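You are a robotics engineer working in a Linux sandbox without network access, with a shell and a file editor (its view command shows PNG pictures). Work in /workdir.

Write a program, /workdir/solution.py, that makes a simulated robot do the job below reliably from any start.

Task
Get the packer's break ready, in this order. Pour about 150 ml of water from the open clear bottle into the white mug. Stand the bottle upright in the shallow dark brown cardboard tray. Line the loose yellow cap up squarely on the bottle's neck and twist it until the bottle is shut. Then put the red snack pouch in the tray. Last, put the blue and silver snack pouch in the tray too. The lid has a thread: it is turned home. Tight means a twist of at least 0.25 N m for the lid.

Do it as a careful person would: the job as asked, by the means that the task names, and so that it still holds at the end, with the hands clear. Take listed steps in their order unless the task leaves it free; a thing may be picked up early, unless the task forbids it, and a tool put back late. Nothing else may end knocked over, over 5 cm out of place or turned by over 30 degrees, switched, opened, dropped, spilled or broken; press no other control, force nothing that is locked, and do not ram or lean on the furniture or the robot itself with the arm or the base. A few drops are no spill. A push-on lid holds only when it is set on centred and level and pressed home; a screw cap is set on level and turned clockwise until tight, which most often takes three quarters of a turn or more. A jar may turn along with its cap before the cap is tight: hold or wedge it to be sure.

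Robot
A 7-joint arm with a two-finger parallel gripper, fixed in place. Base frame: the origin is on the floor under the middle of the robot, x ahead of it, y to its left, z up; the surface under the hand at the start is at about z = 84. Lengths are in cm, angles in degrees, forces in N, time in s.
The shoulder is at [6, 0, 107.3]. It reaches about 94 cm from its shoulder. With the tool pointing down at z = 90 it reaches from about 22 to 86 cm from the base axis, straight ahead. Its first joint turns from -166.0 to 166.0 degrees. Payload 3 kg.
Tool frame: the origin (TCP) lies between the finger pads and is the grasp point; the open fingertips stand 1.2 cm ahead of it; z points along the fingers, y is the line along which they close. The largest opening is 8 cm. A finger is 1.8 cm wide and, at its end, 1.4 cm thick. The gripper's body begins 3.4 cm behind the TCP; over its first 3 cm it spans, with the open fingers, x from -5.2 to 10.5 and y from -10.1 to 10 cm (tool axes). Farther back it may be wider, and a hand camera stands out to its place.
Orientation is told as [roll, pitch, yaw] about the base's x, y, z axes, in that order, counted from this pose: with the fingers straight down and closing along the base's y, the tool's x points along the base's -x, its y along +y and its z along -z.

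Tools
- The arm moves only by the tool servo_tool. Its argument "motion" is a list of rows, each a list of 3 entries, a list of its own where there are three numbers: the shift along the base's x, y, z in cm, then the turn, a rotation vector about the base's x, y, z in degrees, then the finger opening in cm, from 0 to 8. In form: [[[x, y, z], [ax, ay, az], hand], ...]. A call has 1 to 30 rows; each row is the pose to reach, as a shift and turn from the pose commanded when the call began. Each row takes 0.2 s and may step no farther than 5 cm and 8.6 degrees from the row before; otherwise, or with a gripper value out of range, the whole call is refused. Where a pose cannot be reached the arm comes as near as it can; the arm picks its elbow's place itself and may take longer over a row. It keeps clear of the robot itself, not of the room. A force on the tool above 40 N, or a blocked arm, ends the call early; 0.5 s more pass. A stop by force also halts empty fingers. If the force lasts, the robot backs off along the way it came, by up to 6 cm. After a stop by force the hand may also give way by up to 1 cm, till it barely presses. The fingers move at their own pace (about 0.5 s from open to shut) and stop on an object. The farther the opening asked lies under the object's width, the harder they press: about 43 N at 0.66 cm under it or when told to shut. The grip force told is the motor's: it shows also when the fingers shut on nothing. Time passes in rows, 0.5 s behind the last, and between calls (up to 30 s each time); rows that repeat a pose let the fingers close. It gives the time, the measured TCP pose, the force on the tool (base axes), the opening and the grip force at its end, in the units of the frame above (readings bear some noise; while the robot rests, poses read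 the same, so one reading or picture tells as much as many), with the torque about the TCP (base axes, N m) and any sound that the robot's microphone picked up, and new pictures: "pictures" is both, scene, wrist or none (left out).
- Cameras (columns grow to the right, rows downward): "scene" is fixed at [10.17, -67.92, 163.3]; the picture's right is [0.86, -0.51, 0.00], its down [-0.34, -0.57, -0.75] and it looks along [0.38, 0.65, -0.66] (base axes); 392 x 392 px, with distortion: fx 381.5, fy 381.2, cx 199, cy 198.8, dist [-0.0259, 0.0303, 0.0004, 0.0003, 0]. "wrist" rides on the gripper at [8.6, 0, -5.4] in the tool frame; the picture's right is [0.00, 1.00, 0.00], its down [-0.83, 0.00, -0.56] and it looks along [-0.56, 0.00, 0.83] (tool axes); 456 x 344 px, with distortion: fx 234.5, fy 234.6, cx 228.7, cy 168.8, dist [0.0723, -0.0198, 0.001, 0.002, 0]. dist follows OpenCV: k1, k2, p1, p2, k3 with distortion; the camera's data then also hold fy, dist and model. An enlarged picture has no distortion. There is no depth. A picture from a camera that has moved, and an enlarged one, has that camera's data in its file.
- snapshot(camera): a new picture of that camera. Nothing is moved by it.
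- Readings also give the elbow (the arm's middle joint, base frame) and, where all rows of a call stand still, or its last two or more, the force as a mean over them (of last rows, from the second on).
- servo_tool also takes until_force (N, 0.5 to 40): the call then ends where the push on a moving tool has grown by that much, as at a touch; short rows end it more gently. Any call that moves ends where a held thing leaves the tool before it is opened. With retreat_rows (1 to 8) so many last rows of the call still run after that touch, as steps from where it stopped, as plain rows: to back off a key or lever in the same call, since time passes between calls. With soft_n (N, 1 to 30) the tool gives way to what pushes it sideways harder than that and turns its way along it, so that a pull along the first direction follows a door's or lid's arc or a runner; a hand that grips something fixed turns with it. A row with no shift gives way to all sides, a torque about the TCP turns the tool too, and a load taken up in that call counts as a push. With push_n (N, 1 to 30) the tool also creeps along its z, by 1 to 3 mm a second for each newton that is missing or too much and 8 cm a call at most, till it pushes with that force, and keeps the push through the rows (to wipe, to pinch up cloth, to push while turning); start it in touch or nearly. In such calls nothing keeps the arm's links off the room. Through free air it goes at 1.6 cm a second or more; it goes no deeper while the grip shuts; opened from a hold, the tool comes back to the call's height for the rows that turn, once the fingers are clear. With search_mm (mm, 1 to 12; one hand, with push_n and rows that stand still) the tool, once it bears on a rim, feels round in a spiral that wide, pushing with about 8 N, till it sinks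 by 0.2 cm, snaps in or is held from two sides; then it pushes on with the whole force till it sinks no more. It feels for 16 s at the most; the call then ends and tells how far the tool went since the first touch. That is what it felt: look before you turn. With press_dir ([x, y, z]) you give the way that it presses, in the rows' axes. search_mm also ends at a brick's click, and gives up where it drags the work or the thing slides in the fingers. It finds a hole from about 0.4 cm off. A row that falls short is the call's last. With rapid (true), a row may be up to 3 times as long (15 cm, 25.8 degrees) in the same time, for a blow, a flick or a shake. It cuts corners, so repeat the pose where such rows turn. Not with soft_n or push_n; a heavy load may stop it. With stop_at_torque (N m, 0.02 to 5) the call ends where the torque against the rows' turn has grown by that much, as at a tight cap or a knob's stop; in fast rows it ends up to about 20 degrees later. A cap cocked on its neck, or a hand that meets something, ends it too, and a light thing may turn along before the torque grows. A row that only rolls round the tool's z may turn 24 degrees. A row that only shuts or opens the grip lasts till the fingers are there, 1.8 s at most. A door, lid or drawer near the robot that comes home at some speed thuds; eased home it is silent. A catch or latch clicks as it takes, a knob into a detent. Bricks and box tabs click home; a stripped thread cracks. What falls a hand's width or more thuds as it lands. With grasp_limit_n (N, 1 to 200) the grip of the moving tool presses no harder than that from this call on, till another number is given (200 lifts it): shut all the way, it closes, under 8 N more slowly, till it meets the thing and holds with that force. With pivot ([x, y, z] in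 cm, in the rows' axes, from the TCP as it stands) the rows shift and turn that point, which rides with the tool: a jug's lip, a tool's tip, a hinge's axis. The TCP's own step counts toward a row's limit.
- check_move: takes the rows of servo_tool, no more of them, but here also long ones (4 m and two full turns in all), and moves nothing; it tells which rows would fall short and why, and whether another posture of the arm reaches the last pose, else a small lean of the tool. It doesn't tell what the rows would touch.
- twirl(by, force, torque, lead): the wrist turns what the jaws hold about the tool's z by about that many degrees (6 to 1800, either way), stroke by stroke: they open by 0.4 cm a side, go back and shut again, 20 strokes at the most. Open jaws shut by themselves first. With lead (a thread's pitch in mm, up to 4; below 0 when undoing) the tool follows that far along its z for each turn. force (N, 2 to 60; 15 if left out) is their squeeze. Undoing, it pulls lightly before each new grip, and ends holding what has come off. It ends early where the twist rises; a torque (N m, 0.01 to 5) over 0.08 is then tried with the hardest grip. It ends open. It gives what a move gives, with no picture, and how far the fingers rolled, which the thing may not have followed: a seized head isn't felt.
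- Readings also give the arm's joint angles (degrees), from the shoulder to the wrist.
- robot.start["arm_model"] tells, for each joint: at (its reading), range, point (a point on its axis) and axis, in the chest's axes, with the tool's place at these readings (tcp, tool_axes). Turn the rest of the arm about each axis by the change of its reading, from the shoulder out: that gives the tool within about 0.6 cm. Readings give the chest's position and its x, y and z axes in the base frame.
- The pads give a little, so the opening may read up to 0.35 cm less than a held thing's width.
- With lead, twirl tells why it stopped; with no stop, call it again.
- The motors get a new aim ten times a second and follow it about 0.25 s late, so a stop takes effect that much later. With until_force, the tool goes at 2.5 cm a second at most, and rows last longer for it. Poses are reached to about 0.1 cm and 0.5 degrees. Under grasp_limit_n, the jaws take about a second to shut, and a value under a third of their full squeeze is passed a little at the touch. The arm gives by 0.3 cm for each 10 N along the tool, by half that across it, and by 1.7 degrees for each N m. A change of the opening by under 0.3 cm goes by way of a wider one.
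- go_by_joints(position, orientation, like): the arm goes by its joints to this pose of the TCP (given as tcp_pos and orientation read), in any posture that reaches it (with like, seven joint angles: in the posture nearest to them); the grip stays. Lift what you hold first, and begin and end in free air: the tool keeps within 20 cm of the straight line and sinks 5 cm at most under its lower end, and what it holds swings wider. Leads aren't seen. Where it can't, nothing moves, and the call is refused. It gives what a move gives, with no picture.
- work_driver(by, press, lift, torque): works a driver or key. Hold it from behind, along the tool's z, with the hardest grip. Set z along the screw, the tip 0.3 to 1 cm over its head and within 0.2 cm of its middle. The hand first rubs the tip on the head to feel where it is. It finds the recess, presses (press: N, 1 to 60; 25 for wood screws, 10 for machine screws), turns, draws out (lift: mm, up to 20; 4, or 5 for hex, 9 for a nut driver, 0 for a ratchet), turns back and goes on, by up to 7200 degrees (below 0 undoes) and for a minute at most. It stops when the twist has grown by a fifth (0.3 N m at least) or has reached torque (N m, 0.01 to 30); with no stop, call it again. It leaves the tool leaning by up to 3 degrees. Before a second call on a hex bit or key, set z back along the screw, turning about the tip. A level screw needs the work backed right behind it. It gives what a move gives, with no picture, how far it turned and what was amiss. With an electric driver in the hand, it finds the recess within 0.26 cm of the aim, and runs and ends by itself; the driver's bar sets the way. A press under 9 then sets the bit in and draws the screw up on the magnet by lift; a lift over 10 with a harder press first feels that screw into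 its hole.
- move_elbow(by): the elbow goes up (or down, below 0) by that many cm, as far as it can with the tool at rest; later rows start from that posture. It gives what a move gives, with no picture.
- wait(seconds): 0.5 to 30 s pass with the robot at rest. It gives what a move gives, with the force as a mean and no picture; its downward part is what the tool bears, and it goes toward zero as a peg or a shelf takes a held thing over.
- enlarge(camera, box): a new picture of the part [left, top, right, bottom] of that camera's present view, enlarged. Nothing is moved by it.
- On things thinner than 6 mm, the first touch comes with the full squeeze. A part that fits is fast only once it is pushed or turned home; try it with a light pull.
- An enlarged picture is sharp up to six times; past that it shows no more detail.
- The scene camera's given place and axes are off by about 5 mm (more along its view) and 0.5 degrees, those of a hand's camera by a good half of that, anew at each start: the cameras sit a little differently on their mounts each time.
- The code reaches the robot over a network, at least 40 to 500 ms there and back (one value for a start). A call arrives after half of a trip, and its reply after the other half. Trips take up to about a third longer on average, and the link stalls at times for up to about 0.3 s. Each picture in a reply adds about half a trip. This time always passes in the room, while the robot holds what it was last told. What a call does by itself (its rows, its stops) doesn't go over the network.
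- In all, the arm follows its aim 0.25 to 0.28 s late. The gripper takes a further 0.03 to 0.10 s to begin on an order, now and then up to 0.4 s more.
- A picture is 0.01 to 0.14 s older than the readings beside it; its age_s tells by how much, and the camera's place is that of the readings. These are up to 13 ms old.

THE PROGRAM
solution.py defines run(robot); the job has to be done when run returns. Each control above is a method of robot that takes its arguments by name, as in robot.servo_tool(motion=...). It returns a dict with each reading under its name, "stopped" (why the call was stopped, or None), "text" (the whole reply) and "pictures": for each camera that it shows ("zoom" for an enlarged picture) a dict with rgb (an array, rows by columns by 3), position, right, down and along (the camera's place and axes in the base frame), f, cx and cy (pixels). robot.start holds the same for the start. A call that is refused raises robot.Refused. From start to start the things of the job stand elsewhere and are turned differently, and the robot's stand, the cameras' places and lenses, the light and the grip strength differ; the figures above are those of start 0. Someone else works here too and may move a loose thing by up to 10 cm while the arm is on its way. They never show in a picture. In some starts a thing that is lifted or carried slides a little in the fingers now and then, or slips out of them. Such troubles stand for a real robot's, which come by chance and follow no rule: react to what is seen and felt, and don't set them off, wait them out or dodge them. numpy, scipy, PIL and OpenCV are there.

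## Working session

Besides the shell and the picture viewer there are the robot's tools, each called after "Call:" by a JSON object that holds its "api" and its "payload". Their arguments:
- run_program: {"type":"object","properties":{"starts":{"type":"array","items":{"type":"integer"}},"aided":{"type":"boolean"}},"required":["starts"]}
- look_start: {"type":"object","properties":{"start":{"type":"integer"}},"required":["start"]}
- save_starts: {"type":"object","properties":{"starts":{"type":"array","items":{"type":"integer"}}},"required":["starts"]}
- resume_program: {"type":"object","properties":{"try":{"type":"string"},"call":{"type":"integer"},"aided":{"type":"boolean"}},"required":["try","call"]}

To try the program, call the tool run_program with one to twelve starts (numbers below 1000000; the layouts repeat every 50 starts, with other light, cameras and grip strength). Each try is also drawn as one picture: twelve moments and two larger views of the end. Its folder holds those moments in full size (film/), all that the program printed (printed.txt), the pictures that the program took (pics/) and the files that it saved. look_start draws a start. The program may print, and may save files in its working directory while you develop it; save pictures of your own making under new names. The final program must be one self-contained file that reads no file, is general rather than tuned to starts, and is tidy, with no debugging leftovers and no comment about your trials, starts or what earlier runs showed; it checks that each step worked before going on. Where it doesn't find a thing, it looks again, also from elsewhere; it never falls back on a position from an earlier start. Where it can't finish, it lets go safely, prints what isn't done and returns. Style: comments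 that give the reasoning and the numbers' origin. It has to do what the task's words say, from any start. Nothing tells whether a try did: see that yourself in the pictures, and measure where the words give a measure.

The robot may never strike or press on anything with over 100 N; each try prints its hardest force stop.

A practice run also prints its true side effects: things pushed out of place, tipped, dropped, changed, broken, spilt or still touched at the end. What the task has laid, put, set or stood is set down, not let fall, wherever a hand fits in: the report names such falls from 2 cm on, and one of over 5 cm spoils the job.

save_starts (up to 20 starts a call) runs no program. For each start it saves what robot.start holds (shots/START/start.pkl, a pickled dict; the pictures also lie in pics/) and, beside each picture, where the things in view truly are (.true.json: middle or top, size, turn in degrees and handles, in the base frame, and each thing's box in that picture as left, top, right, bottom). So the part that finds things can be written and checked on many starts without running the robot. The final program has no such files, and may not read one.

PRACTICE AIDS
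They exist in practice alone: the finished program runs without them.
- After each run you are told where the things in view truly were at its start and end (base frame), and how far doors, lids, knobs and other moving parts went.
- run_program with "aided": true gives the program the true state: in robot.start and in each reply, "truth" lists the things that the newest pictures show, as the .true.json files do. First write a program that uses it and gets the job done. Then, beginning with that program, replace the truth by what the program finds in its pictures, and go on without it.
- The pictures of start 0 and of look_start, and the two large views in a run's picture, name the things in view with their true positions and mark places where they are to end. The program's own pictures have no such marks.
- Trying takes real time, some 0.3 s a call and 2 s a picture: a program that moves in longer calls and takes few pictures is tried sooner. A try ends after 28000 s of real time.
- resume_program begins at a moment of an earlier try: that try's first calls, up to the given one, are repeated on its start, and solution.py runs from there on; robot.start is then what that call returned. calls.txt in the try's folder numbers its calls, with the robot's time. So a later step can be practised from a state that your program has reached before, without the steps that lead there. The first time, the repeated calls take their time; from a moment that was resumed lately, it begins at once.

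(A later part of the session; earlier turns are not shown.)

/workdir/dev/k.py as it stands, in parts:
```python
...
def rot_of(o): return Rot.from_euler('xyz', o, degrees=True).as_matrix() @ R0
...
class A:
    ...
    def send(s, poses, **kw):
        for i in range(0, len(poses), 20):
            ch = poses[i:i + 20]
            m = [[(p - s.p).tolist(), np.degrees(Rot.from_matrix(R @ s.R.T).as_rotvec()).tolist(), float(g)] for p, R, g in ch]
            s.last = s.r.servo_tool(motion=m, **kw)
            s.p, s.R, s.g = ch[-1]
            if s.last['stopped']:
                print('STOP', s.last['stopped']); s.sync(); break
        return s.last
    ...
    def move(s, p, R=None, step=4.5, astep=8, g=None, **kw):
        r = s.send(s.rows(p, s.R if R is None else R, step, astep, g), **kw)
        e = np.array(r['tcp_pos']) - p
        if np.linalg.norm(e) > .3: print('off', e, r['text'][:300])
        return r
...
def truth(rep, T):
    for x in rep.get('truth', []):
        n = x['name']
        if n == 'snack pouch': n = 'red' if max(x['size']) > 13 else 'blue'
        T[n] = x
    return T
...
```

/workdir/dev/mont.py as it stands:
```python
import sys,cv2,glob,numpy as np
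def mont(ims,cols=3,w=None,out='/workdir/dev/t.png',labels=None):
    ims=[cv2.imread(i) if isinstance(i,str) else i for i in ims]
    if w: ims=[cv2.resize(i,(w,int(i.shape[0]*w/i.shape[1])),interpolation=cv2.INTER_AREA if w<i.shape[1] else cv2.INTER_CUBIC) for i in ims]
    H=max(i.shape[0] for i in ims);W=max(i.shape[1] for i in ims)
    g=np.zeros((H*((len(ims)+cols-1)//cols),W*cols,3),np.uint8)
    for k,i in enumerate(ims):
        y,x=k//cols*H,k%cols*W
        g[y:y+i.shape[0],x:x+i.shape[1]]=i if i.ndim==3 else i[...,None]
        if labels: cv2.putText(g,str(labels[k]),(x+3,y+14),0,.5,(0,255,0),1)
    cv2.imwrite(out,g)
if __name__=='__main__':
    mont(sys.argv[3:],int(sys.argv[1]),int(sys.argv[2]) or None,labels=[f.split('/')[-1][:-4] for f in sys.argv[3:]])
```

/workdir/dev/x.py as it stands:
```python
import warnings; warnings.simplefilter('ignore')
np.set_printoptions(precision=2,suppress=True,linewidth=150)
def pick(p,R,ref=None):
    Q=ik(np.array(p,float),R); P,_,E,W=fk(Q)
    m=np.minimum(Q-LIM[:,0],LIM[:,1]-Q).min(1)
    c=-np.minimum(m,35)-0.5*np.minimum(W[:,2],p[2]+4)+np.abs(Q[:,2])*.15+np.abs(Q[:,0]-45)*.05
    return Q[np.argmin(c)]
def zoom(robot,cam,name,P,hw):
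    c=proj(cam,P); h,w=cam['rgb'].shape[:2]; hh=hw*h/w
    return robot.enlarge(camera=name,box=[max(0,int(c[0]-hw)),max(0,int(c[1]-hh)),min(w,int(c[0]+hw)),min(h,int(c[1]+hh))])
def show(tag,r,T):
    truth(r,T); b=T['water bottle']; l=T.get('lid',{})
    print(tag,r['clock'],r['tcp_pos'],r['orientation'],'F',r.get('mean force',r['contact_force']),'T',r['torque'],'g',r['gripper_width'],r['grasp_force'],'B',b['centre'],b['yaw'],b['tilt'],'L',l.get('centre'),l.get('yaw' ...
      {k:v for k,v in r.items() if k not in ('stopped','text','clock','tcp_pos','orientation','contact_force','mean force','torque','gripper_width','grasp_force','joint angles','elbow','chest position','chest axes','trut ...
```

Call:
{"api": "run_program", "payload": {"starts": [10,60], "aided": true}}

```text
start 10: the program ran to its end; ended at 44 s after 29 calls; force stops 0; side effects: water/cap is still touched; picture: runs/007_start10/film.png
truly, at the start (base frame, cm): water bottle middle [40.1, 40.1, 94.6], turned 167.0 degrees; mug middle [57.4, 26.1, 88.7], turned 27.0 degrees; card tray inside top [62.2, 50.0, 84.4], turned 76.0 degrees; snack pouch middle [51.0, 62.6, 91.1], turned 42.0 degrees; card tray middle [62.2, 50.0, 86.7], turned 76.0 degrees; snack pouch middle [64.9, 5.9, 89.5], turned -127.0 degrees; small carton front flap middle [75.1, 13.6, 99.5], turned to 104.0 degrees (shut 0.0, open 110.0); small carton left flap middle [73.4, 24.9, 99.0], turned to 108.0 degrees (shut 0.0, open 110.0)
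truly, at the end (base frame, cm): water bottle middle [61.9, 48.1, 95.0], turned 172.0 degrees; mug middle [57.4, 26.1, 88.7], turned 27.0 degrees; snack pouch middle [51.0, 62.6, 91.1], turned 42.0 degrees; card tray middle [62.2, 50.0, 86.7], turned 76.0 degrees; snack pouch middle [64.9, 5.9, 89.5], turned -127.0 degrees; lid middle [61.9, 48.1, 105.7], turned -45.0 degrees; small carton left flap middle [73.4, 24.9, 99.0], turned to 108.0 degrees (shut 0.0, open 110.0); small carton back flap middle [84.6, 23.1, 99.5], turned to 102.0 degrees (shut 0.0, open 110.0); small carton front flap middle [75.1, 13.6, 99.5], turned to 104.0 degrees (shut 0.0, open 110.0); small carton middle [79.9, 18.4, 90.2], turned -45.0 degrees; ctrl key middle [96.9, 47.1, 85.7], slid to -0.0 (shut 0.0, open 0.3); shift key middle [98.7, 47.9, 85.7], slid to -0.0 (shut 0.0, open 0.3); alt key middle [98.9, 45.1, 85.7], slid to -0.0 (shut 0.0, open 0.3); caps key middle [99.7, 49.6, 85.7], slid to -0.0 (shut 0.0, open 0.3); small carton right flap middle [86.1, 12.2, 99.1], turned to 98.0 degrees (shut 0.0, open 110.0); z key middle [100.9, 45.7, 85.7], slid to -0.0 (shut 0.0, open 0.3)
truly, parts that move: small carton front flap turns from 0 (shut) to 110 (open) degrees: 104 at the start, 104 to 104 on the way, 104 at the end; small carton left flap turns from 0 (shut) to 110 (open) degrees: 108 at the start, 108 to 108 on the way, 108 at the end; small carton back flap turns from 0 (shut) to 110 (open) degrees: 102 at the start, 102 to 102 on the way, 102 at the end; small carton right flap turns from 0 (shut) to 110 (open) degrees: 98 at the start, 98 to 98 on the way, 98 at the end; ctrl key slides from 0 (shut) to 3 (open) mm: -0 at the start, -0 to -0 on the way, -0 at the end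; shift key slides from 0 (shut) to 3 (open) mm: -0 at the start, -0 to -0 on the way, -0 at the end; alt key slides from 0 (shut) to 3 (open) mm: -0 at the start, -0 to -0 on the way, -0 at the end; caps key slides from 0 (shut) to 3 (open) mm: -0 at the start, -0 to -0 on the way, -0 at the end
0.7] T [-0.01, -0.04, -0.02] g 8.01 0.1 B [62.0, 48.1, 95.0] 172.0 0 L [22.6, 43.8, 84.6] -45.0 0  
[22.6 43.8 84.6]
STOP stopped in row 10: the force on the tool changed by as much as was asked; the commanded pose now lies on the row's line, as far along as the tool got
off [0.02 0.03 0.42] clock: 29.1
tcp_pos: [22.62, 43.83, 85.22]
orientation: [0.0, 0.0, 45.2]
contact_force: [-0.2, -0.3, 1.4]
torque: [-0.02, -0.03, 0.01]
gripper_width: 8.01
grasp_force: 0.0
joint angles: [56.8, 10.8, 11.7, 143.5, -4.9, 26.0, 27.6]
elbow: [12.36, 12.71, 136.4]
joints allow a turn about the tool's z of
table 29.1 [22.62, 43.83, 85.22] [0.0, 0.0, 45.2] F [-0.2, -0.3, 1.4] T [-0.02, -0.03, 0.01] g 8.01 0.0 B [62.0, 48.1, 95.0] 172.0 0 L [22.6, 43.8, 84.6] -45.0 0 stopped in row 10: the force on the tool changed by as much as was asked; the commanded pose now lies on the row's line, as far along as the tool got {'stopped in row 10': "the force on the tool changed by as much as was asked; the commanded pose now lies on the row's line, as far along as the tool got"}
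cap 31.1 [22.62, 43.83, 85.37] [0.1, 0.0, 45.2] F [0.13, 0.03, 0.17] T [0.02, -0.01, 0.02] g 3.1 19.9 B [62.0, 48.1, 95.0] 172.0 0 L [22.6, 43.8, 84.7] -45.0 0  
lift 33.1 [22.59, 43.71, 113.52] [0.1, 0.0, 45.3] F [0.6, -0.2, 0.1] T [0.02, 0.04, 0.0] g 3.1 20.4 B [62.0, 48.1, 95.0] 172.0 0 L [22.6, 43.7, 112.8] -45.0 0  
hover 39.6 [61.94, 48.15, 107.78] [0.0, 0.0, 45.2] F [0.7, -0.6, 0.9] T [-0.01, -0.04, 0.01] g 3.1 20.4 B [62.0, 48.1, 95.0] 172.0 0 L [61.9, 48.1, 107.1] -45.0 0  
STOP stopped in row 18: the force on the tool changed by as much as was asked; the commanded pose now lies on the row's line, as far along as the tool got
off [-0.01 -0.04  0.71] clock: 44.1
tcp_pos: [61.92, 48.11, 106.41]
orientation: [0.1, 0.0, 45.2]
contact_force: [-0.4, -0.3, 0.4]
torque: [-0.02, -0.03, 0.01]
gripper_width: 3.1
grasp_force: 20.5
joint angles: [40.9, 37.3, -0.2, 65.3, 0.2, 77.4, -4.6]
elbow: [25.46, 16.82, 127.37]
joints allow a turn about the tool's z of
touch 44.1 [61.92, 48.11, 106.41] [0.1, 0.0, 45.2] F [-0.4, -0.3, 0.4] T [-0.02, -0.03, 0.01] g 3.1 20.5 B [61.9, 48.1, 95.0] 172.0 0 L [61.9, 48.1, 105.7] -45.0 0 stopped in row 18: the force on the tool changed by as much as was asked; the commanded pose now lies on the row's line, as far along as the tool got {'stopped in row 18': "the force on the tool changed by as much as was asked; the commanded pose now lies on the row's line, as far along as the tool got"}

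start 60: the program ran to its end; ended at 54 s after 29 calls; force stops 0; side effects: water/cap is still touched; picture: runs/007_start60/film.png
truly, at the start (base frame, cm): water bottle middle [40.1, 40.1, 94.6], turned 167.0 degrees; mug middle [57.4, 26.1, 88.7], turned 27.0 degrees; card tray inside top [62.2, 50.0, 84.4], turned 76.0 degrees; snack pouch middle [51.0, 62.6, 91.1], turned 42.0 degrees; card tray middle [62.2, 50.0, 86.7], turned 76.0 degrees; snack pouch middle [64.9, 5.9, 89.5], turned -127.0 degrees; lid middle [22.6, 43.8, 84.6], turned -45.0 degrees; ochre carton right flap middle [29.6, 92.3, 110.3], turned to 217.2 degrees (shut 0.0, open 150.0); ochre carton front flap middle [-9.2, 89.3, 110.4], turned to 218.2 degrees (shut 0.0, open 150.0); large carton right flap middle [28.3, 94.2, 113.9], turned to 214.3 degrees (shut 0.0, open 150.0)
truly, at the end (base frame, cm): water bottle middle [62.1, 48.2, 95.0], turned 172.0 degrees; mug middle [57.4, 26.1, 88.7], turned 27.0 degrees; card tray inside top [62.2, 50.0, 84.4], turned 76.0 degrees; snack pouch middle [51.0, 62.6, 91.1], turned 42.0 degrees; card tray middle [62.2, 50.0, 86.7], turned 76.0 degrees; lid middle [62.1, 48.2, 105.7], turned -45.0 degrees; small carton left flap middle [73.4, 24.9, 99.0], turned to 108.0 degrees (shut 0.0, open 110.0); small carton back flap middle [84.6, 23.1, 99.5], turned to 102.0 degrees (shut 0.0, open 110.0); small carton front flap middle [75.1, 13.6, 99.5], turned to 104.0 degrees (shut 0.0, open 110.0); small carton middle [79.9, 18.4, 90.2], turned -45.0 degrees; ctrl key middle [96.9, 47.1, 85.7], slid to -0.0 (shut 0.0, open 0.3); shift key middle [98.7, 47.9, 85.7], slid to -0.0 (shut 0.0, open 0.3); alt key middle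 [98.9, 45.1, 85.7], slid to -0.0 (shut 0.0, open 0.3); caps key middle [99.7, 49.6, 85.7], slid to -0.0 (shut 0.0, open 0.3); small carton right flap middle [86.1, 12.2, 99.1], turned to 98.0 degrees (shut 0.0, open 110.0); z key middle [100.9, 45.7, 85.7], slid to -0.0 (shut 0.0, open 0.3)
truly, parts that move: ochre carton right flap turns from 0 (shut) to 150 (open) degrees: 217.2 at the start, 217.2 to 217.2 on the way, 217.2 at the end; ochre carton front flap turns from 0 (shut) to 150 (open) degrees: 218.2 at the start, 218.2 to 218.2 on the way, 218.2 at the end; large carton right flap turns from 0 (shut) to 150 (open) degrees: 214.3 at the start, 214.3 to 214.3 on the way, 214.3 at the end; small carton left flap turns from 0 (shut) to 110 (open) degrees: 108 at the start, 108 to 108 on the way, 108 at the end; small carton front flap turns from 0 (shut) to 110 (open) degrees: 104 at the start, 104 to 104 on the way, 104 at the end; small carton back flap turns from 0 (shut) to 110 (open) degrees: 102 at the start, 102 to 102 on the way, 102 at the end; ctrl key slides from 0 (shut) to 3 (open) mm: -0 at the start, -0 to -0 on the way, -0 at the end; shift key slides from 0 (shut) to 3 (open) mm: -0 at the start, -0 to -0 on the way, -0 at the end
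6, -1.2, 0.7] T [-0.01, -0.02, -0.05] g 7.98 0.0 B [62.0, 48.0, 95.0] 172.0 0 L [22.6, 43.8, 84.6] -45.0 0 stopped in row 8: the force on the tool changed by as much as was asked; the commanded pose now lies on the row's line, as far along as the tool got {'stopped in row 8': "the force on the tool changed by as much as was asked; the commanded pose now lies on the row's line, as far along as the tool got"}
cap 36.9 [22.6, 43.82, 85.62] [0.1, -35.2, 44.8] F [-0.07, 0.34, 0.12] T [0.03, 0.02, 0.01] g 3.1 27.4 B [62.0, 48.0, 95.0] 172.0 0 L [22.6, 43.8, 84.7] -45.0 0  
off [-0.22 -0.13  0.17] clock: 39.4
tcp_pos: [22.39, 43.69, 113.84]
orientation: [0.1, -35.1, 44.8]
contact_force: [0.0, 0.0, 0.1]
torque: [0.0, 0.03, -0.01]
gripper_width: 3.1
grasp_force: 27.1
joint angles: [55.4, -31.8, 15.9, 150.4, -13.4, 29.2, 36.4]
elbow: [-1.67, -6.72, 138.13]
joints allow a turn about the tool's z 
lift 39.4 [22.39, 43.69, 113.84] [0.1, -35.1, 44.8] F [0.0, 0.0, 0.1] T [0.0, 0.03, -0.01] g 3.1 27.1 B [62.0, 48.0, 95.0] 172.0 0 L [22.4, 43.7, 112.9] -45.0 0  
off [-0.02 -0.26  0.2 ] clock: 43.4
tcp_pos: [61.97, 47.73, 112.52]
orientation: [0.1, -35.2, 44.8]
contact_force: [0.5, -0.6, -0.8]
torque: [-0.03, 0.01, 0.0]
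gripper_width: 3.1
grasp_force: 26.8
joint angles: [42.4, 16.2, -2.3, 102.0, 7.2, 26.9, -9.8]
elbow: [18.41, 10.87, 135.29]
joints allow a turn about the tool's z o
hover 47.5 [61.93, 48.08, 107.94] [0.1, -35.2, 44.8] F [0.8, 0.7, -0.9] T [-0.02, -0.02, 0.01] g 3.1 27.2 B [62.0, 48.0, 95.0] 172.0 0 L [61.9, 48.1, 107.0] -45.0 0  
STOP stopped in row 18: the force on the tool changed by as much as was asked; the commanded pose now lies on the row's line, as far along as the tool got
off [0.09 0.03 0.7 ] clock: 53.0
tcp_pos: [62.03, 48.19, 106.61]
orientation: [0.1, -35.2, 44.8]
contact_force: [0.2, 0.3, -0.7]
torque: [-0.01, 0.01, 0.0]
gripper_width: 3.1
grasp_force: 26.9
joint angles: [44.3, 20.4, -3.6, 104.9, 10.1, 19.8, -12.0]
elbow: [19.6, 12.92, 133.73]
joints allow a turn about the tool's z o
touch 53.0 [62.03, 48.19, 106.61] [0.1, -35.2, 44.8] F [0.2, 0.3, -0.7] T [-0.01, 0.01, 0.0] g 3.1 26.9 B [62.1, 48.2, 95.0] 172.0 0 L [62.1, 48.2, 105.7] -45.0 0 stopped in row 18: the force on the tool changed by as much as was asked; the commanded pose now lies on the row's line, as far along as the tool got {'stopped in row 18': "the force on the tool changed by as much as was asked; the commanded pose now lies on the row's line, as far along as the tool got"}
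```

```bash
cd /workdir; stat -c '%z %n' runs/007*/solution.py runs/007*/printed.txt runs/007*/film.png | cut -c12-19,36-; grep -hE '^(grip|over|down|table)' runs/007*/printed.txt | cut -c1-170; python3 dev/mont.py 5 330 runs/007_start10/pics/*zoom.png runs/007_start60/pics/*zoom.png; python3 dev/mont.py 4 380 $(ls runs/007_start10/pics/*zoom.png | sed -n '1p;3p;4p;6p')  $(ls runs/007_start60/pics/*zoom.png | sed -n '1p;3p;4p;6p')
```

```text
14:04:30 runs/007_start10/solution.py
14:04:29 runs/007_start60/solution.py
14:05:38 runs/007_start10/printed.txt
14:05:48 runs/007_start60/printed.txt
14:06:00 runs/007_start10/film.png
14:06:16 runs/007_start60/film.png
grip 7.8 [39.91, 40.13, 96.52] [109.8, 89.8, -75.2] F [0.21, 0.49, 0.12] T [-0.03, 0.04, 0.0] g 6.12 20.3 B [40.1, 40.1, 94.6] 167.0 0 L [22.6, 43.8, 84.6] -45.0 0  
over 11.3 [61.82, 47.98, 104.91] [-74.4, 89.9, 105.5] F [0.9, -0.5, -4.8] T [-0.01, 0.01, 0.01] g 6.12 20.2 B [62.0, 48.0, 103.1] 172.0 0 L [22.6, 43.8, 84.6] -45.0 0  
gripper_width: 6.12
down 14.7 [61.8, 48.02, 96.95] [-65.2, 89.9, 114.6] F [0.3, 0.5, -3.1] T [-0.05, 0.02, -0.02] g 6.12 20.2 B [62.0, 48.0, 95.1] 172.0 0 L [22.6, 43.8, 84.6] -45.0 0 stoppe
gripper_width: 8.01
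table 29.1 [22.62, 43.83, 85.22] [0.0, 0.0, 45.2] F [-0.2, -0.3, 1.4] T [-0.02, -0.03, 0.01] g 8.01 0.0 B [62.0, 48.1, 95.0] 172.0 0 L [22.6, 43.8, 84.6] -45.0 0 stopped 
gripper_width: 3.1
gripper_width: 8.01
grip 9.9 [39.88, 40.16, 96.62] [-128.0, 89.9, 47.0] F [0.14, -0.34, 0.05] T [0.03, -0.05, -0.01] g 6.03 26.8 B [40.1, 40.1, 94.7] 167.0 0 L [22.6, 43.8, 84.6] -45.0 0  
over 13.8 [61.85, 48.0, 104.84] [10.4, 90.0, -169.6] F [0.6, 0.0, -4.3] T [0.0, 0.01, 0.0] g 6.05 27.1 B [62.1, 48.0, 102.9] 172.0 0 L [22.6, 43.8, 84.6] -45.0 0  
gripper_width: 6.05
down 17.6 [61.8, 48.12, 97.0] [-95.7, 89.9, 84.2] F [0.3, 0.2, -3.9] T [0.02, -0.02, 0.0] g 6.05 26.9 B [62.0, 48.1, 95.1] 172.0 0 L [22.6, 43.8, 84.6] -45.0 0 stopped in
gripper_width: 7.98
gripper_width: 7.98
table 34.4 [22.61, 43.82, 85.52] [0.1, -35.1, 44.8] F [-1.6, -1.2, 0.7] T [-0.01, -0.02, -0.05] g 7.98 0.0 B [62.0, 48.0, 95.0] 172.0 0 L [22.6, 43.8, 84.6] -45.0 0 stopp
gripper_width: 3.1
gripper_width: 3.1
gripper_width: 3.1
```

View /workdir/dev/t.png

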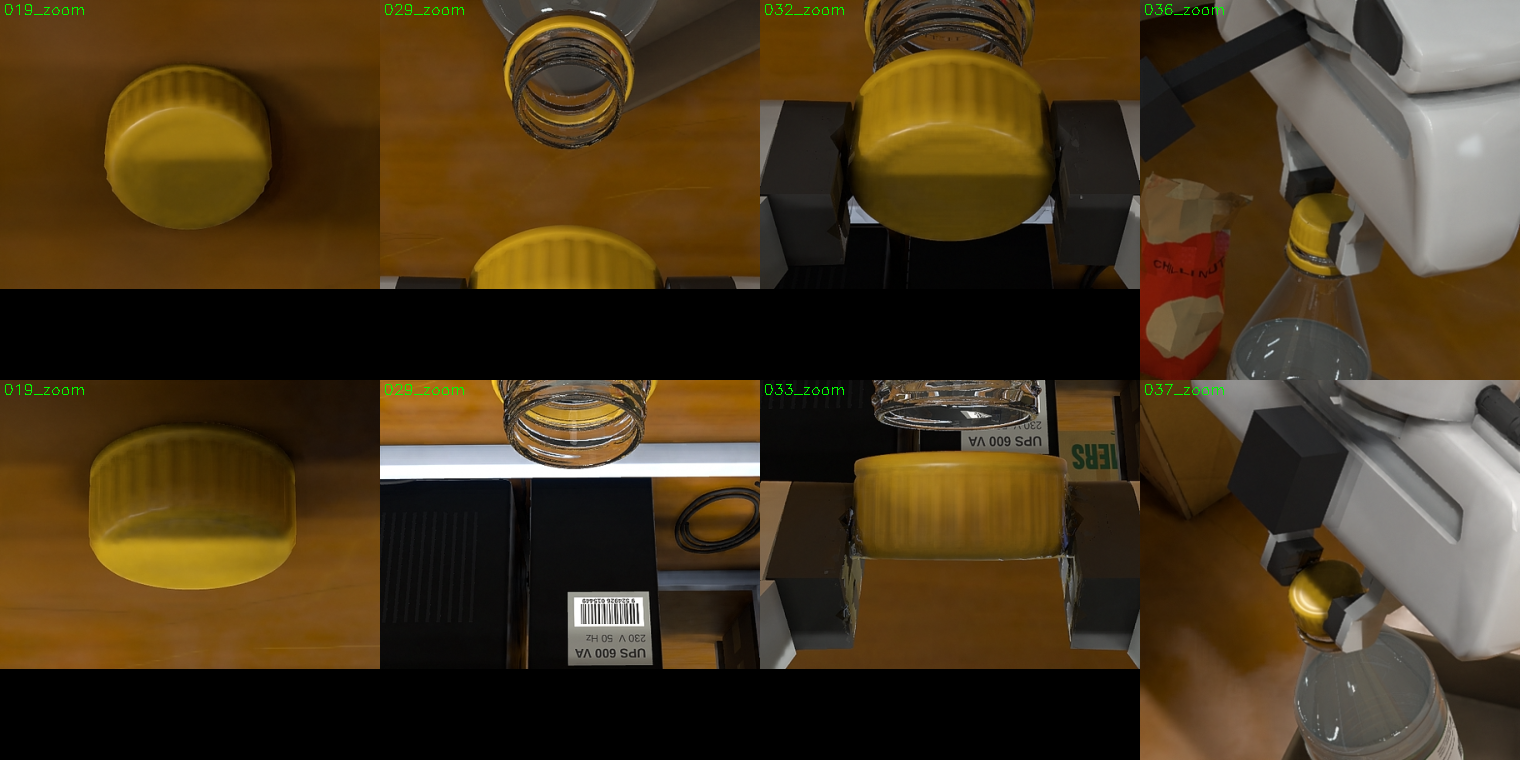

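```bash
cd /workdir
cat >> dev/x.py <<'E'
_log=open('log.txt','w')
def print(*a):
    _log.write(' '.join(map(str,a))+'\n'); _log.flush()
E
sed -i "s/print('off', e, r\['text'\]\[:300\])/print('off', e)/; s/print('STOP', s.last\['stopped'\]); //" dev/base.py; sed -i "s/and not k.startswith('joints allow')/and not k.startswith(('joints allow','stopped'))/" dev/x.py; cat dev/base.py dev/kin0.py > dev/k.py
cat dev/k.py dev/x.py > solution.py; cat >> solution.py <<'E'
def run(robot):
    a = A(robot); a.g=0; T = truth(robot.start, {})
    r=robot.servo_tool(motion=[[[0,0,0],[0,0,0],0]]*3,grasp_limit_n=200,pictures='wrist'); show('s',r,T)
    l=np.array(T['lid']['centre']); pt=a.R.T@(l-a.p)
    r=robot.servo_tool(motion=[[[0,0,0],[0,0,0],0]]*5,push_n=8,press_dir=[0,0,-1]); show('push',r,T)
    def turn(by,g=0,rate=6,**kw):
        nonlocal r
        n=int(np.ceil(abs(by)/rate)); piv=rot_of(r['orientation'])@pt
        r=robot.servo_tool(motion=[[[0,0,0],[0,0,by*(i+1)/n],g] for i in range(n)],pivot=piv.tolist(),**kw)
    def grip(g):
        nonlocal r
        r=robot.servo_tool(motion=[[[0,0,0],[0,0,0],g]])
    grip(4.2); turn(45,4.2); grip(0); show('regrip',r,T)
    for k in range(5):
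        for j in range(3):
            turn(-30,push_n=10,press_dir=[0,0,-1],stop_at_torque=.4); show('turn',r,T)
        r=robot.servo_tool(motion=[[[0,0,.25],[0,0,0],0]])
        grip(4.2); show('open',r,T); turn(90-r['orientation'][2],4.2,8); grip(0); show('regrip',r,T)
    zoom(robot,robot.snapshot(camera='scene')['pictures']['scene'],'scene',l,35)
E
```

```text
(no output)
```

Call:
{"api": "resume_program", "payload": {"try": "007_start10", "call": 29, "aided": true}}

```text
start 10: the program ran to its end; ended at 109 s after 42 calls; force stops 0; side effects: water is still touched; picture: runs/008_start10/film.png
truly, at the start (base frame, cm): water bottle middle [40.1, 40.1, 94.6], turned 167.0 degrees; mug middle [57.4, 26.1, 88.7], turned 27.0 degrees; card tray inside top [62.2, 50.0, 84.4], turned 76.0 degrees; snack pouch middle [51.0, 62.6, 91.1], turned 42.0 degrees; card tray middle [62.2, 50.0, 86.7], turned 76.0 degrees; snack pouch middle [64.9, 5.9, 89.5], turned -127.0 degrees; small carton front flap middle [75.1, 13.6, 99.5], turned to 104.0 degrees (shut 0.0, open 110.0); small carton left flap middle [73.4, 24.9, 99.0], turned to 108.0 degrees (shut 0.0, open 110.0)
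truly, at the end (base frame, cm): water bottle middle [61.9, 48.1, 95.0], turned -31.0 degrees; mug middle [57.4, 26.1, 88.7], turned 27.0 degrees; snack pouch middle [51.0, 62.6, 91.1], turned 42.0 degrees; card tray middle [62.2, 50.0, 86.7], turned 76.0 degrees; snack pouch middle [64.9, 5.9, 89.5], turned -127.0 degrees; lid middle [61.8, 48.1, 105.4], turned -134.0 degrees; small carton left flap middle [73.4, 24.9, 99.0], turned to 108.0 degrees (shut 0.0, open 110.0); small carton back flap middle [84.6, 23.1, 99.5], turned to 102.0 degrees (shut 0.0, open 110.0); small carton front flap middle [75.1, 13.6, 99.5], turned to 104.0 degrees (shut 0.0, open 110.0); small carton middle [79.9, 18.4, 90.2], turned -45.0 degrees; small carton right flap middle [86.1, 12.2, 99.1], turned to 98.0 degrees (shut 0.0, open 110.0)
truly, parts that move: small carton front flap turns from 0 (shut) to 110 (open) degrees: 104 at the start, 104 to 104 on the way, 104 at the end; small carton left flap turns from 0 (shut) to 110 (open) degrees: 108 at the start, 108 to 108 on the way, 108 at the end; small carton back flap turns from 0 (shut) to 110 (open) degrees: 102 at the start, 102 to 102 on the way, 102 at the end; small carton right flap turns from 0 (shut) to 110 (open) degrees: 98 at the start, 98 to 98 on the way, 98 at the end; ctrl key slides from 0 (shut) to 3 (open) mm: -0 at the start, -0 to -0 on the way, -0 at the end; shift key slides from 0 (shut) to 3 (open) mm: -0 at the start, -0 to -0 on the way, -0 at the end; alt key slides from 0 (shut) to 3 (open) mm: -0 at the start, -0 to -0 on the way, -0 at the end; caps key slides from 0 (shut) to 3 (open) mm: -0 at the start, -0 to -0 on the way, -0 at the end
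```

```bash
cd /workdir; d=$(ls -d runs/* | tail -1); echo $d; ls $d; cut -c1-260 $d/log.txt
```

```text
runs/008_start10
calls.txt
film
film.png
log.txt
pics
printed.txt
solution.py
s 45.5 [61.93, 48.15, 106.42] [0.1, 0.0, 45.2] F [-0.19, -0.54, -0.05] T [0.0, 0.01, -0.01] g 3.11 20.0 B [61.9, 48.1, 95.0] 172.0 0 L [61.9, 48.1, 105.7] -45.0 0  
push 47.1 [61.94, 48.14, 106.42] [0.3, -0.2, 45.2] F [-0.17, -0.89, 6.81] T [-0.01, 0.16, 0.01] g 3.11 19.7 B [62.0, 48.1, 95.0] 172.0 0 L [61.9, 48.1, 105.7] -45.0 0  
regrip 51.9 [61.85, 48.21, 105.85] [0.0, 0.1, 90.1] F [-0.25, -0.27, -0.08] T [0.01, 0.09, 0.01] g 3.1 20.1 B [61.9, 48.1, 95.0] 172.0 0 L [61.8, 48.1, 105.7] -45.0 0  
turn 53.5 [61.92, 48.17, 105.82] [0.1, -0.2, 60.2] F [-1.2, 0.4, 10.5] T [-0.03, 0.17, 0.01] g 3.1 19.9 B [61.9, 48.1, 95.0] 171.0 0 L [61.9, 48.1, 105.6] -75.0 0  
turn 55.1 [62.03, 48.14, 105.76] [0.3, -0.1, 30.2] F [-0.2, -1.2, 10.5] T [-0.04, 0.0, 0.0] g 3.1 19.9 B [61.9, 48.1, 95.0] 171.0 0 L [61.9, 48.1, 105.6] -105.0 0  
turn 56.7 [62.05, 48.11, 105.73] [0.0, -0.2, 0.0] F [0.0, -1.1, 10.0] T [-0.07, -0.02, 0.05] g 3.1 20.1 B [61.9, 48.1, 95.0] 171.0 0 L [61.9, 48.1, 105.6] -135.0 0  
open 58.9 [62.08, 48.1, 105.74] [0.0, -0.1, -0.1] F [0.11, 0.01, -0.04] T [-0.05, -0.01, -0.01] g 4.2 0.0 B [61.9, 48.1, 95.0] 171.0 0 L [61.9, 48.1, 105.6] -135.0 0  
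regrip 62.9 [61.87, 48.21, 105.32] [0.0, 0.0, 90.2] F [0.23, 0.0, 0.0] T [0.0, 0.02, 0.02] g 3.12 19.9 B [61.9, 48.1, 95.0] 171.0 0 L [61.9, 48.1, 105.6] -135.0 0  
turn 64.5 [61.95, 48.2, 105.28] [0.1, -0.4, 60.0] F [-0.3, -0.2, 9.4] T [-0.05, -0.03, 0.03] g 3.12 20.4 B [61.9, 48.1, 95.0] 171.0 0 L [61.9, 48.1, 105.5] -165.0 0  
turn 66.1 [62.04, 48.16, 105.25] [0.1, -0.2, 30.2] F [-0.2, 0.0, 10.3] T [-0.04, -0.01, 0.01] g 3.12 19.8 B [61.9, 48.1, 95.0] 171.0 0 L [61.9, 48.1, 105.5] 165.0 0  
turn 67.7 [61.97, 48.12, 105.23] [0.2, -0.5, -0.1] F [0.9, -1.6, 10.1] T [-0.06, 0.06, -0.01] g 3.12 20.4 B [61.8, 48.1, 95.0] 170.0 0 L [61.8, 48.1, 105.5] 135.0 0  
open 69.9 [62.0, 48.12, 105.23] [0.2, -0.4, -0.1] F [-0.1, 0.09, 0.19] T [0.02, 0.0, 0.02] g 4.22 0.1 B [61.9, 48.1, 95.0] 170.0 0 L [61.9, 48.1, 105.5] 135.0 0  
regrip 74.4 [61.93, 48.2, 104.79] [-0.2, 0.1, 90.2] F [-0.18, -0.04, 0.05] T [0.01, 0.03, 0.02] g 3.1 20.2 B [61.9, 48.1, 95.0] 171.0 0 L [61.9, 48.1, 105.5] 135.0 0  
turn 76.0 [61.98, 48.19, 104.76] [-0.3, -0.2, 60.2] F [-0.3, -0.2, 10.1] T [-0.07, 0.13, 0.02] g 3.1 19.8 B [61.9, 48.1, 95.0] 171.0 0 L [61.9, 48.1, 105.4] 105.0 0  
turn 77.6 [62.02, 48.2, 104.72] [-0.1, -0.1, 30.2] F [0.8, -1.6, 8.9] T [-0.04, -0.02, 0.01] g 3.1 19.6 B [61.9, 48.1, 95.0] 170.0 0 L [61.9, 48.1, 105.4] 75.0 0  
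turn 79.3 [62.03, 48.2, 104.71] [0.0, -0.3, 0.4] F [-0.8, 0.3, 10.0] T [-0.06, -0.05, 0.09] g 3.1 20.5 B [61.9, 48.2, 95.0] 148.0 0 L [61.9, 48.2, 105.4] 46.0 0  
open 81.5 [62.03, 48.16, 104.68] [0.0, -0.2, 0.0] F [0.24, 0.12, 0.12] T [-0.01, 0.02, 0.0] g 4.17 0.0 B [61.9, 48.2, 95.0] 148.0 0 L [61.9, 48.2, 105.4] 45.0 0  
regrip 86.1 [61.91, 48.21, 104.3] [-0.2, 0.1, 90.3] F [-0.03, -0.12, 0.12] T [-0.01, -0.02, 0.02] g 3.08 19.4 B [61.9, 48.2, 95.0] 148.0 0 L [61.9, 48.2, 105.4] 45.0 0  
turn 87.7 [62.02, 48.15, 104.31] [-0.2, -0.1, 60.3] F [0.6, -0.3, 9.8] T [-0.01, -0.01, 0.08] g 3.08 19.9 B [62.0, 48.2, 95.0] 118.0 0 L [62.0, 48.2, 105.4] 15.0 0  
turn 89.4 [62.02, 48.19, 104.3] [-0.2, -0.2, 30.2] F [-1.6, -0.5, 10.7] T [-0.07, -0.06, 0.03] g 3.08 20.4 B [62.0, 48.2, 95.0] 89.0 0 L [62.0, 48.2, 105.4] -15.0 0  
turn 91.2 [62.06, 48.09, 104.29] [-0.1, -0.2, 0.3] F [-0.2, -2.5, 12.0] T [-0.16, 0.03, 0.07] g 3.08 20.1 B [62.1, 48.1, 95.0] 59.0 0 L [62.1, 48.1, 105.4] -44.0 0  
open 93.4 [62.03, 48.09, 104.28] [-0.1, -0.1, 0.3] F [-0.02, -0.25, 0.17] T [0.03, 0.0, -0.02] g 4.2 0.1 B [62.0, 48.1, 95.0] 59.0 0 L [62.0, 48.1, 105.4] -44.0 0  
regrip 97.5 [61.89, 48.15, 103.88] [-0.1, 0.2, 90.0] F [0.21, -0.13, 0.56] T [0.01, 0.02, 0.02] g 2.79 20.1 B [62.0, 48.1, 95.1] 59.0 0 L [61.9, 48.1, 105.4] -45.0 0  
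turn 99.3 [61.87, 48.19, 103.87] [0.0, -0.4, 59.8] F [-0.6, -0.7, 9.1] T [-0.02, 0.05, 0.0] g 2.89 19.7 B [61.8, 48.1, 95.0] 29.0 0 L [61.8, 48.1, 105.4] -75.0 0  
turn 100.9 [61.96, 48.22, 103.86] [0.0, -0.4, 30.0] F [-0.3, 0.1, 9.8] T [-0.09, -0.01, 0.04] g 2.85 20.1 B [61.9, 48.2, 95.0] -1.0 0 L [61.9, 48.2, 105.4] -104.0 0  
turn 102.5 [61.96, 48.11, 103.88] [0.1, -0.4, 0.1] F [0.4, 0.4, 9.3] T [-0.09, 0.03, 0.05] g 2.85 20.1 B [61.9, 48.1, 95.0] -31.0 0 L [61.9, 48.1, 105.4] -134.0 0  
open 104.5 [62.0, 48.13, 103.9] [0.1, -0.3, 0.0] F [0.33, -0.34, 0.14] T [0.02, 0.03, 0.02] g 4.19 0.0 B [61.9, 48.1, 95.0] -31.0 0 L [61.9, 48.1, 105.4] -134.0 0  
regrip 108.5 [61.87, 48.21, 103.5] [-0.2, -0.1, 90.1] F [0.53, 0.06, 0.67] T [-0.01, 0.01, -0.03] g 3.07 19.7 B [61.9, 48.1, 95.0] -31.0 0 L [61.8, 48.1, 105.4] -134.0 0  
```

```bash
cd /workdir; cat dev/k.py dev/x.py > solution.py; cat >> solution.py <<'E'
def run(robot):
    a = A(robot); a.g=0; T = truth(robot.start, {})
    r=robot.snapshot(camera='wrist'); truth(r,T); r=robot.start
    l=np.array(T['lid']['centre']); pt=a.R.T@(l-a.p); R00=a.R.copy()
    def turn(by,g=0,rate=6,**kw):
        nonlocal r
        n=int(np.ceil(abs(by)/rate)); piv=rot_of(r['orientation'])@pt
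        r=robot.servo_tool(motion=[[[0,0,0],[0,0,by*(i+1)/n],g] for i in range(n)],pivot=piv.tolist(),**kw)
    def grip(g):
        nonlocal r
        r=robot.servo_tool(motion=[[[0,0,0],[0,0,0],g]])
    grip(4.2); turn(110,4.2,8); grip(0); show('regrip',r,T)
    turn(-230,rate=8,push_n=5,press_dir=[0,0,-1],stop_at_torque=.4); show('turn',r,T)
    grip(4.2); show('open',r,T); r=robot.wait(seconds=2); show('open',r,T); r=robot.servo_tool(motion=[[[0,0,.3],[0,0,0],4.2]]); show('up',r,T); turn(230,4.2,8);show('back',r,T); grip(0); show('regrip',r,T)
    for push in (10,20,30):
        r=robot.servo_tool(motion=[[[0,0,0],[0,0,0],0]]*6,push_n=push,press_dir=[0,0,-1]); show('push',r,T)
        for tq in (.1,.15,.2,.25,.3,.35,.4,.5):
            turn(-20,rate=2,push_n=push,press_dir=[0,0,-1],stop_at_torque=tq); show('turn %s %s rel %d'%(push,tq,(truth(r,T)['water bottle']['yaw']-T['lid']['yaw'])%360),r,T)
            if not r['stopped']: break
            r=robot.wait(seconds=1); show(' wait',r,T)
E
```

```text
(no output)
```

Call:
{"api": "resume_program", "payload": {"try": "007_start10", "call": 29, "aided": true}}

```text
start 10: the program ran to its end; ended at 111 s after 30 calls; force stops 0; side effects: water/cap is still touched; picture: runs/009_start10/film.png
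truly, at the start (base frame, cm): water bottle middle [40.1, 40.1, 94.6], turned 167.0 degrees; mug middle [57.4, 26.1, 88.7], turned 27.0 degrees; card tray inside top [62.2, 50.0, 84.4], turned 76.0 degrees; snack pouch middle [51.0, 62.6, 91.1], turned 42.0 degrees; card tray middle [62.2, 50.0, 86.7], turned 76.0 degrees; snack pouch middle [64.9, 5.9, 89.5], turned -127.0 degrees; small carton front flap middle [75.1, 13.6, 99.5], turned to 104.0 degrees (shut 0.0, open 110.0); small carton left flap middle [73.4, 24.9, 99.0], turned to 108.0 degrees (shut 0.0, open 110.0)
truly, at the end (base frame, cm): water bottle middle [62.4, 48.8, 95.0], turned 86.0 degrees; mug middle [57.4, 26.1, 88.7], turned 27.0 degrees; snack pouch middle [51.0, 62.6, 91.1], turned 42.0 degrees; card tray middle [62.2, 50.0, 86.7], turned 76.0 degrees; snack pouch middle [64.9, 5.9, 89.5], turned -127.0 degrees; lid middle [62.4, 48.8, 105.4], turned -24.0 degrees; small carton left flap middle [73.4, 24.9, 99.0], turned to 108.0 degrees (shut 0.0, open 110.0); small carton back flap middle [84.6, 23.1, 99.5], turned to 102.0 degrees (shut 0.0, open 110.0); small carton front flap middle [75.1, 13.6, 99.5], turned to 104.0 degrees (shut 0.0, open 110.0); small carton middle [79.9, 18.4, 90.2], turned -45.0 degrees; ctrl key middle [96.9, 47.1, 85.7], slid to -0.0 (shut 0.0, open 0.3); shift key middle [98.7, 47.9, 85.7], slid to -0.0 (shut 0.0, open 0.3); alt key middle [98.9, 45.1, 85.7], slid to -0.0 (shut 0.0, open 0.3); caps key middle [99.7, 49.6, 85.7], slid to -0.0 (shut 0.0, open 0.3); tab key middle [100.9, 51.1, 85.7], slid to -0.0 (shut 0.0, open 0.3); z key middle [100.9, 45.7, 85.7], slid to -0.0 (shut 0.0, open 0.3)
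truly, parts that move: small carton front flap turns from 0 (shut) to 110 (open) degrees: 104 at the start, 104 to 104 on the way, 104 at the end; small carton left flap turns from 0 (shut) to 110 (open) degrees: 108 at the start, 108 to 108 on the way, 108 at the end; small carton back flap turns from 0 (shut) to 110 (open) degrees: 102 at the start, 102 to 102 on the way, 102 at the end; ctrl key slides from 0 (shut) to 3 (open) mm: -0 at the start, -0 to -0 on the way, -0 at the end; shift key slides from 0 (shut) to 3 (open) mm: -0 at the start, -0 to -0 on the way, -0 at the end; alt key slides from 0 (shut) to 3 (open) mm: -0 at the start, -0 to -0 on the way, -0 at the end; caps key slides from 0 (shut) to 3 (open) mm: -0 at the start, -0 to -0 on the way, -0 at the end; small carton right flap turns from 0 (shut) to 110 (open) degrees: 98 at the start, 98 to 98 on the way, 98 at the end
```

```bash
cd /workdir; d=$(ls -d runs/* | tail -1); echo $d; cut -c1-290 $d/log.txt
```

```text
runs/009_start10
regrip 49.8 [61.85, 48.07, 106.34] [0.1, 0.2, 154.9] F [0.04, -0.03, 0.13] T [-0.05, 0.03, 0.05] g 3.09 19.9 B [61.9, 48.0, 95.0] 172.0 0 L [61.9, 48.0, 105.7] -45.0 0  
turn 56.2 [61.93, 48.02, 106.11] [0.1, -0.2, -75.1] F [-0.7, -2.0, 4.2] T [-0.06, 0.06, 0.02] g 3.08 19.9 B [61.9, 48.1, 95.0] 169.0 0 L [61.9, 48.1, 105.4] 85.0 0  
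open 57.7 [61.91, 48.01, 106.09] [0.0, -0.1, -75.0] F [-0.04, -0.51, -0.14] T [-0.02, -0.01, 0.01] g 4.18 0.1 B [61.9, 48.0, 95.0] 169.0 0 L [61.9, 48.0, 105.4] 85.0 0  
open 60.3 [61.91, 48.01, 106.1] [0.0, -0.1, -75.0] F [0.0, 0.05, 0.0] T [0.0, -0.03, 0.0] g 4.18 0.1 B [61.9, 48.0, 95.0] 169.0 0 L [61.9, 48.0, 105.4] 85.0 0  
up 61.1 [61.91, 48.0, 106.1] [0.0, -0.1, -75.0] F [-0.2, 0.2, -0.7] T [0.0, -0.03, 0.01] g 4.18 0.1 B [61.9, 48.0, 95.0] 169.0 0 L [61.9, 48.0, 105.4] 85.0 0  
back 67.5 [61.88, 48.02, 106.12] [0.1, -0.2, 155.0] F [-0.2, 0.3, -0.1] T [0.0, 0.04, -0.03] g 4.18 0.1 B [61.9, 48.0, 95.0] 169.0 0 L [61.9, 48.0, 105.4] 85.0 0  
regrip 68.5 [61.86, 48.01, 106.11] [0.1, -0.2, 155.0] F [0.12, 0.06, 0.21] T [0.02, 0.0, 0.03] g 3.1 20.1 B [61.9, 48.0, 95.0] 169.0 0 L [61.9, 48.0, 105.4] 85.0 0  
push 70.3 [61.87, 48.01, 106.11] [0.0, -0.1, 155.0] F [-0.5, -0.54, 8.8] T [-0.1, 0.05, 0.02] g 3.1 19.9 B [61.9, 48.0, 95.0] 169.0 0 L [61.9, 48.0, 105.4] 85.0 0  
turn 10 0.1 rel 103 73.5 [61.88, 48.01, 106.09] [-0.1, 0.1, 135.4] F [-0.3, -0.2, 0.4] T [0.01, 0.07, 0.02] g 3.1 19.8 B [61.9, 48.0, 95.0] 168.0 0 L [61.9, 48.0, 105.4] 65.0 0 stopped in row 10: the torque grew by the amount asked; the commanded pose is now the measured one 
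 wait 75.1 [61.87, 48.01, 106.09] [-0.1, 0.2, 135.3] F [-0.24, 0.1, 0.38] T [-0.01, -0.02, -0.02] g 3.1 19.8 B [61.9, 48.0, 95.0] 168.0 0 L [61.9, 48.0, 105.4] 65.0 0  
turn 10 0.15 rel 103 79.7 [61.87, 48.02, 106.09] [-0.2, 0.2, 115.7] F [-0.7, -0.7, 10.5] T [-0.17, 0.16, 0.09] g 3.1 19.4 B [61.9, 48.0, 95.0] 149.0 0 L [61.9, 48.0, 105.4] 46.0 0  
push 81.5 [61.9, 48.04, 106.08] [-0.4, 0.2, 115.6] F [-1.39, -1.99, 18.17] T [-0.16, 0.23, 0.05] g 3.1 20.3 B [61.9, 48.0, 95.0] 149.0 0 L [61.9, 48.0, 105.4] 46.0 0  
turn 20 0.1 rel 106 82.6 [61.93, 48.07, 106.07] [-0.4, 0.2, 112.8] F [0.5, -0.5, 3.0] T [-0.04, 0.06, 0.06] g 3.1 20.1 B [62.0, 48.0, 95.0] 149.0 0 L [61.9, 48.0, 105.4] 43.0 0 stopped in row 3: the torque grew by the amount asked; the commanded pose is now the measured one 
 wait 84.2 [61.92, 48.08, 106.07] [-0.5, 0.2, 112.8] F [-0.04, -0.42, 2.67] T [-0.08, 0.13, 0.02] g 3.1 20.3 B [62.0, 48.0, 95.0] 149.0 0 L [61.9, 48.0, 105.4] 43.0 0  
turn 20 0.15 rel 106 85.5 [61.9, 48.04, 106.07] [-0.5, 0.1, 108.8] F [0.4, 0.7, 1.1] T [-0.05, 0.08, 0.04] g 3.1 20.1 B [61.9, 48.0, 95.0] 145.0 0 L [61.9, 48.0, 105.4] 39.0 0 stopped in row 3: the torque grew by the amount asked; the commanded pose is now the measured one 
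 wait 87.1 [61.9, 48.03, 106.08] [-0.5, 0.1, 108.8] F [0.03, 0.18, 0.63] T [0.03, 0.04, -0.05] g 3.1 20.1 B [61.9, 48.0, 95.0] 145.0 0 L [61.9, 48.0, 105.4] 39.0 0  
turn 20 0.2 rel 107 90.9 [62.01, 48.21, 106.04] [-1.0, -0.5, 89.5] F [-1.0, 0.2, 20.9] T [-0.06, 0.05, 0.17] g 3.1 19.8 B [62.0, 48.2, 95.0] 127.0 0 L [62.0, 48.2, 105.4] 20.0 0  
push 92.7 [61.99, 48.21, 106.02] [-1.3, -0.7, 89.3] F [-0.97, -0.14, 28.15] T [-0.04, 0.01, 0.09] g 3.11 20.2 B [62.0, 48.2, 95.0] 126.0 0 L [62.0, 48.2, 105.4] 20.0 0  
turn 30 0.1 rel 109 93.8 [62.07, 48.21, 106.01] [-1.5, -0.6, 87.9] F [-1.9, -0.3, 2.6] T [-0.06, -0.01, 0.03] g 3.11 20.1 B [62.1, 48.2, 95.0] 127.0 0 L [62.1, 48.2, 105.4] 18.0 0 stopped in row 3: the torque grew by the amount asked; the commanded pose is now the measured one 
 wait 95.4 [62.11, 48.21, 106.01] [-1.8, -0.6, 87.8] F [-0.1, -0.61, 2.81] T [-0.01, -0.11, 0.0] g 3.11 20.1 B [62.1, 48.2, 95.0] 127.0 0 L [62.1, 48.2, 105.4] 18.0 0  
turn 30 0.15 rel 108 97.1 [62.09, 48.44, 106.0] [-2.2, -1.3, 81.4] F [-0.6, -0.3, 2.8] T [-0.04, 0.03, 0.06] g 3.11 19.8 B [62.0, 48.4, 95.0] 120.0 0 L [62.1, 48.4, 105.4] 12.0 0 stopped in row 4: the torque grew by the amount asked; the commanded pose is now the measured one 
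 wait 98.7 [62.09, 48.47, 106.0] [-2.4, -1.3, 81.5] F [-0.4, -0.1, 3.44] T [-0.12, -0.08, 0.03] g 3.11 19.7 B [62.0, 48.4, 95.0] 120.0 0 L [62.1, 48.4, 105.4] 11.0 0  
turn 30 0.2 rel 109 100.4 [62.17, 48.6, 105.96] [-2.8, -1.9, 75.0] F [-1.2, -0.1, 4.8] T [0.0, 0.02, 0.0] g 3.11 19.6 B [62.2, 48.5, 95.0] 114.0 0 L [62.2, 48.6, 105.4] 5.0 0 stopped in row 4: the torque grew by the amount asked; the commanded pose is now the measured one 
 wait 102.0 [62.15, 48.6, 105.96] [-2.9, -1.9, 75.0] F [-0.51, -0.44, 4.32] T [0.02, 0.01, 0.02] g 3.11 19.9 B [62.1, 48.6, 95.0] 114.0 0 L [62.2, 48.6, 105.4] 4.0 0  
turn 30 0.25 rel 110 105.8 [62.33, 48.74, 105.93] [-3.7, -2.6, 61.9] F [-0.2, -0.8, 4.0] T [0.06, -0.02, 0.05] g 3.13 19.9 B [62.3, 48.7, 95.0] 101.0 0 L [62.3, 48.7, 105.4] -9.0 0 stopped in row 9: the torque grew by the amount asked; the commanded pose is now the measured one 
 wait 107.4 [62.31, 48.74, 105.93] [-3.8, -2.6, 61.8] F [0.26, -0.24, 4.61] T [-0.03, -0.05, 0.0] g 3.13 19.5 B [62.3, 48.7, 95.0] 101.0 0 L [62.3, 48.7, 105.4] -9.0 0  
turn 30 0.3 rel 110 111.2 [62.41, 48.89, 105.41] [-3.5, -3.6, 42.2] F [-0.3, -0.3, 27.4] T [-0.18, 0.08, 0.19] g 3.16 19.9 B [62.4, 48.8, 95.0] 86.0 0 L [62.4, 48.8, 105.4] -24.0 0  
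```

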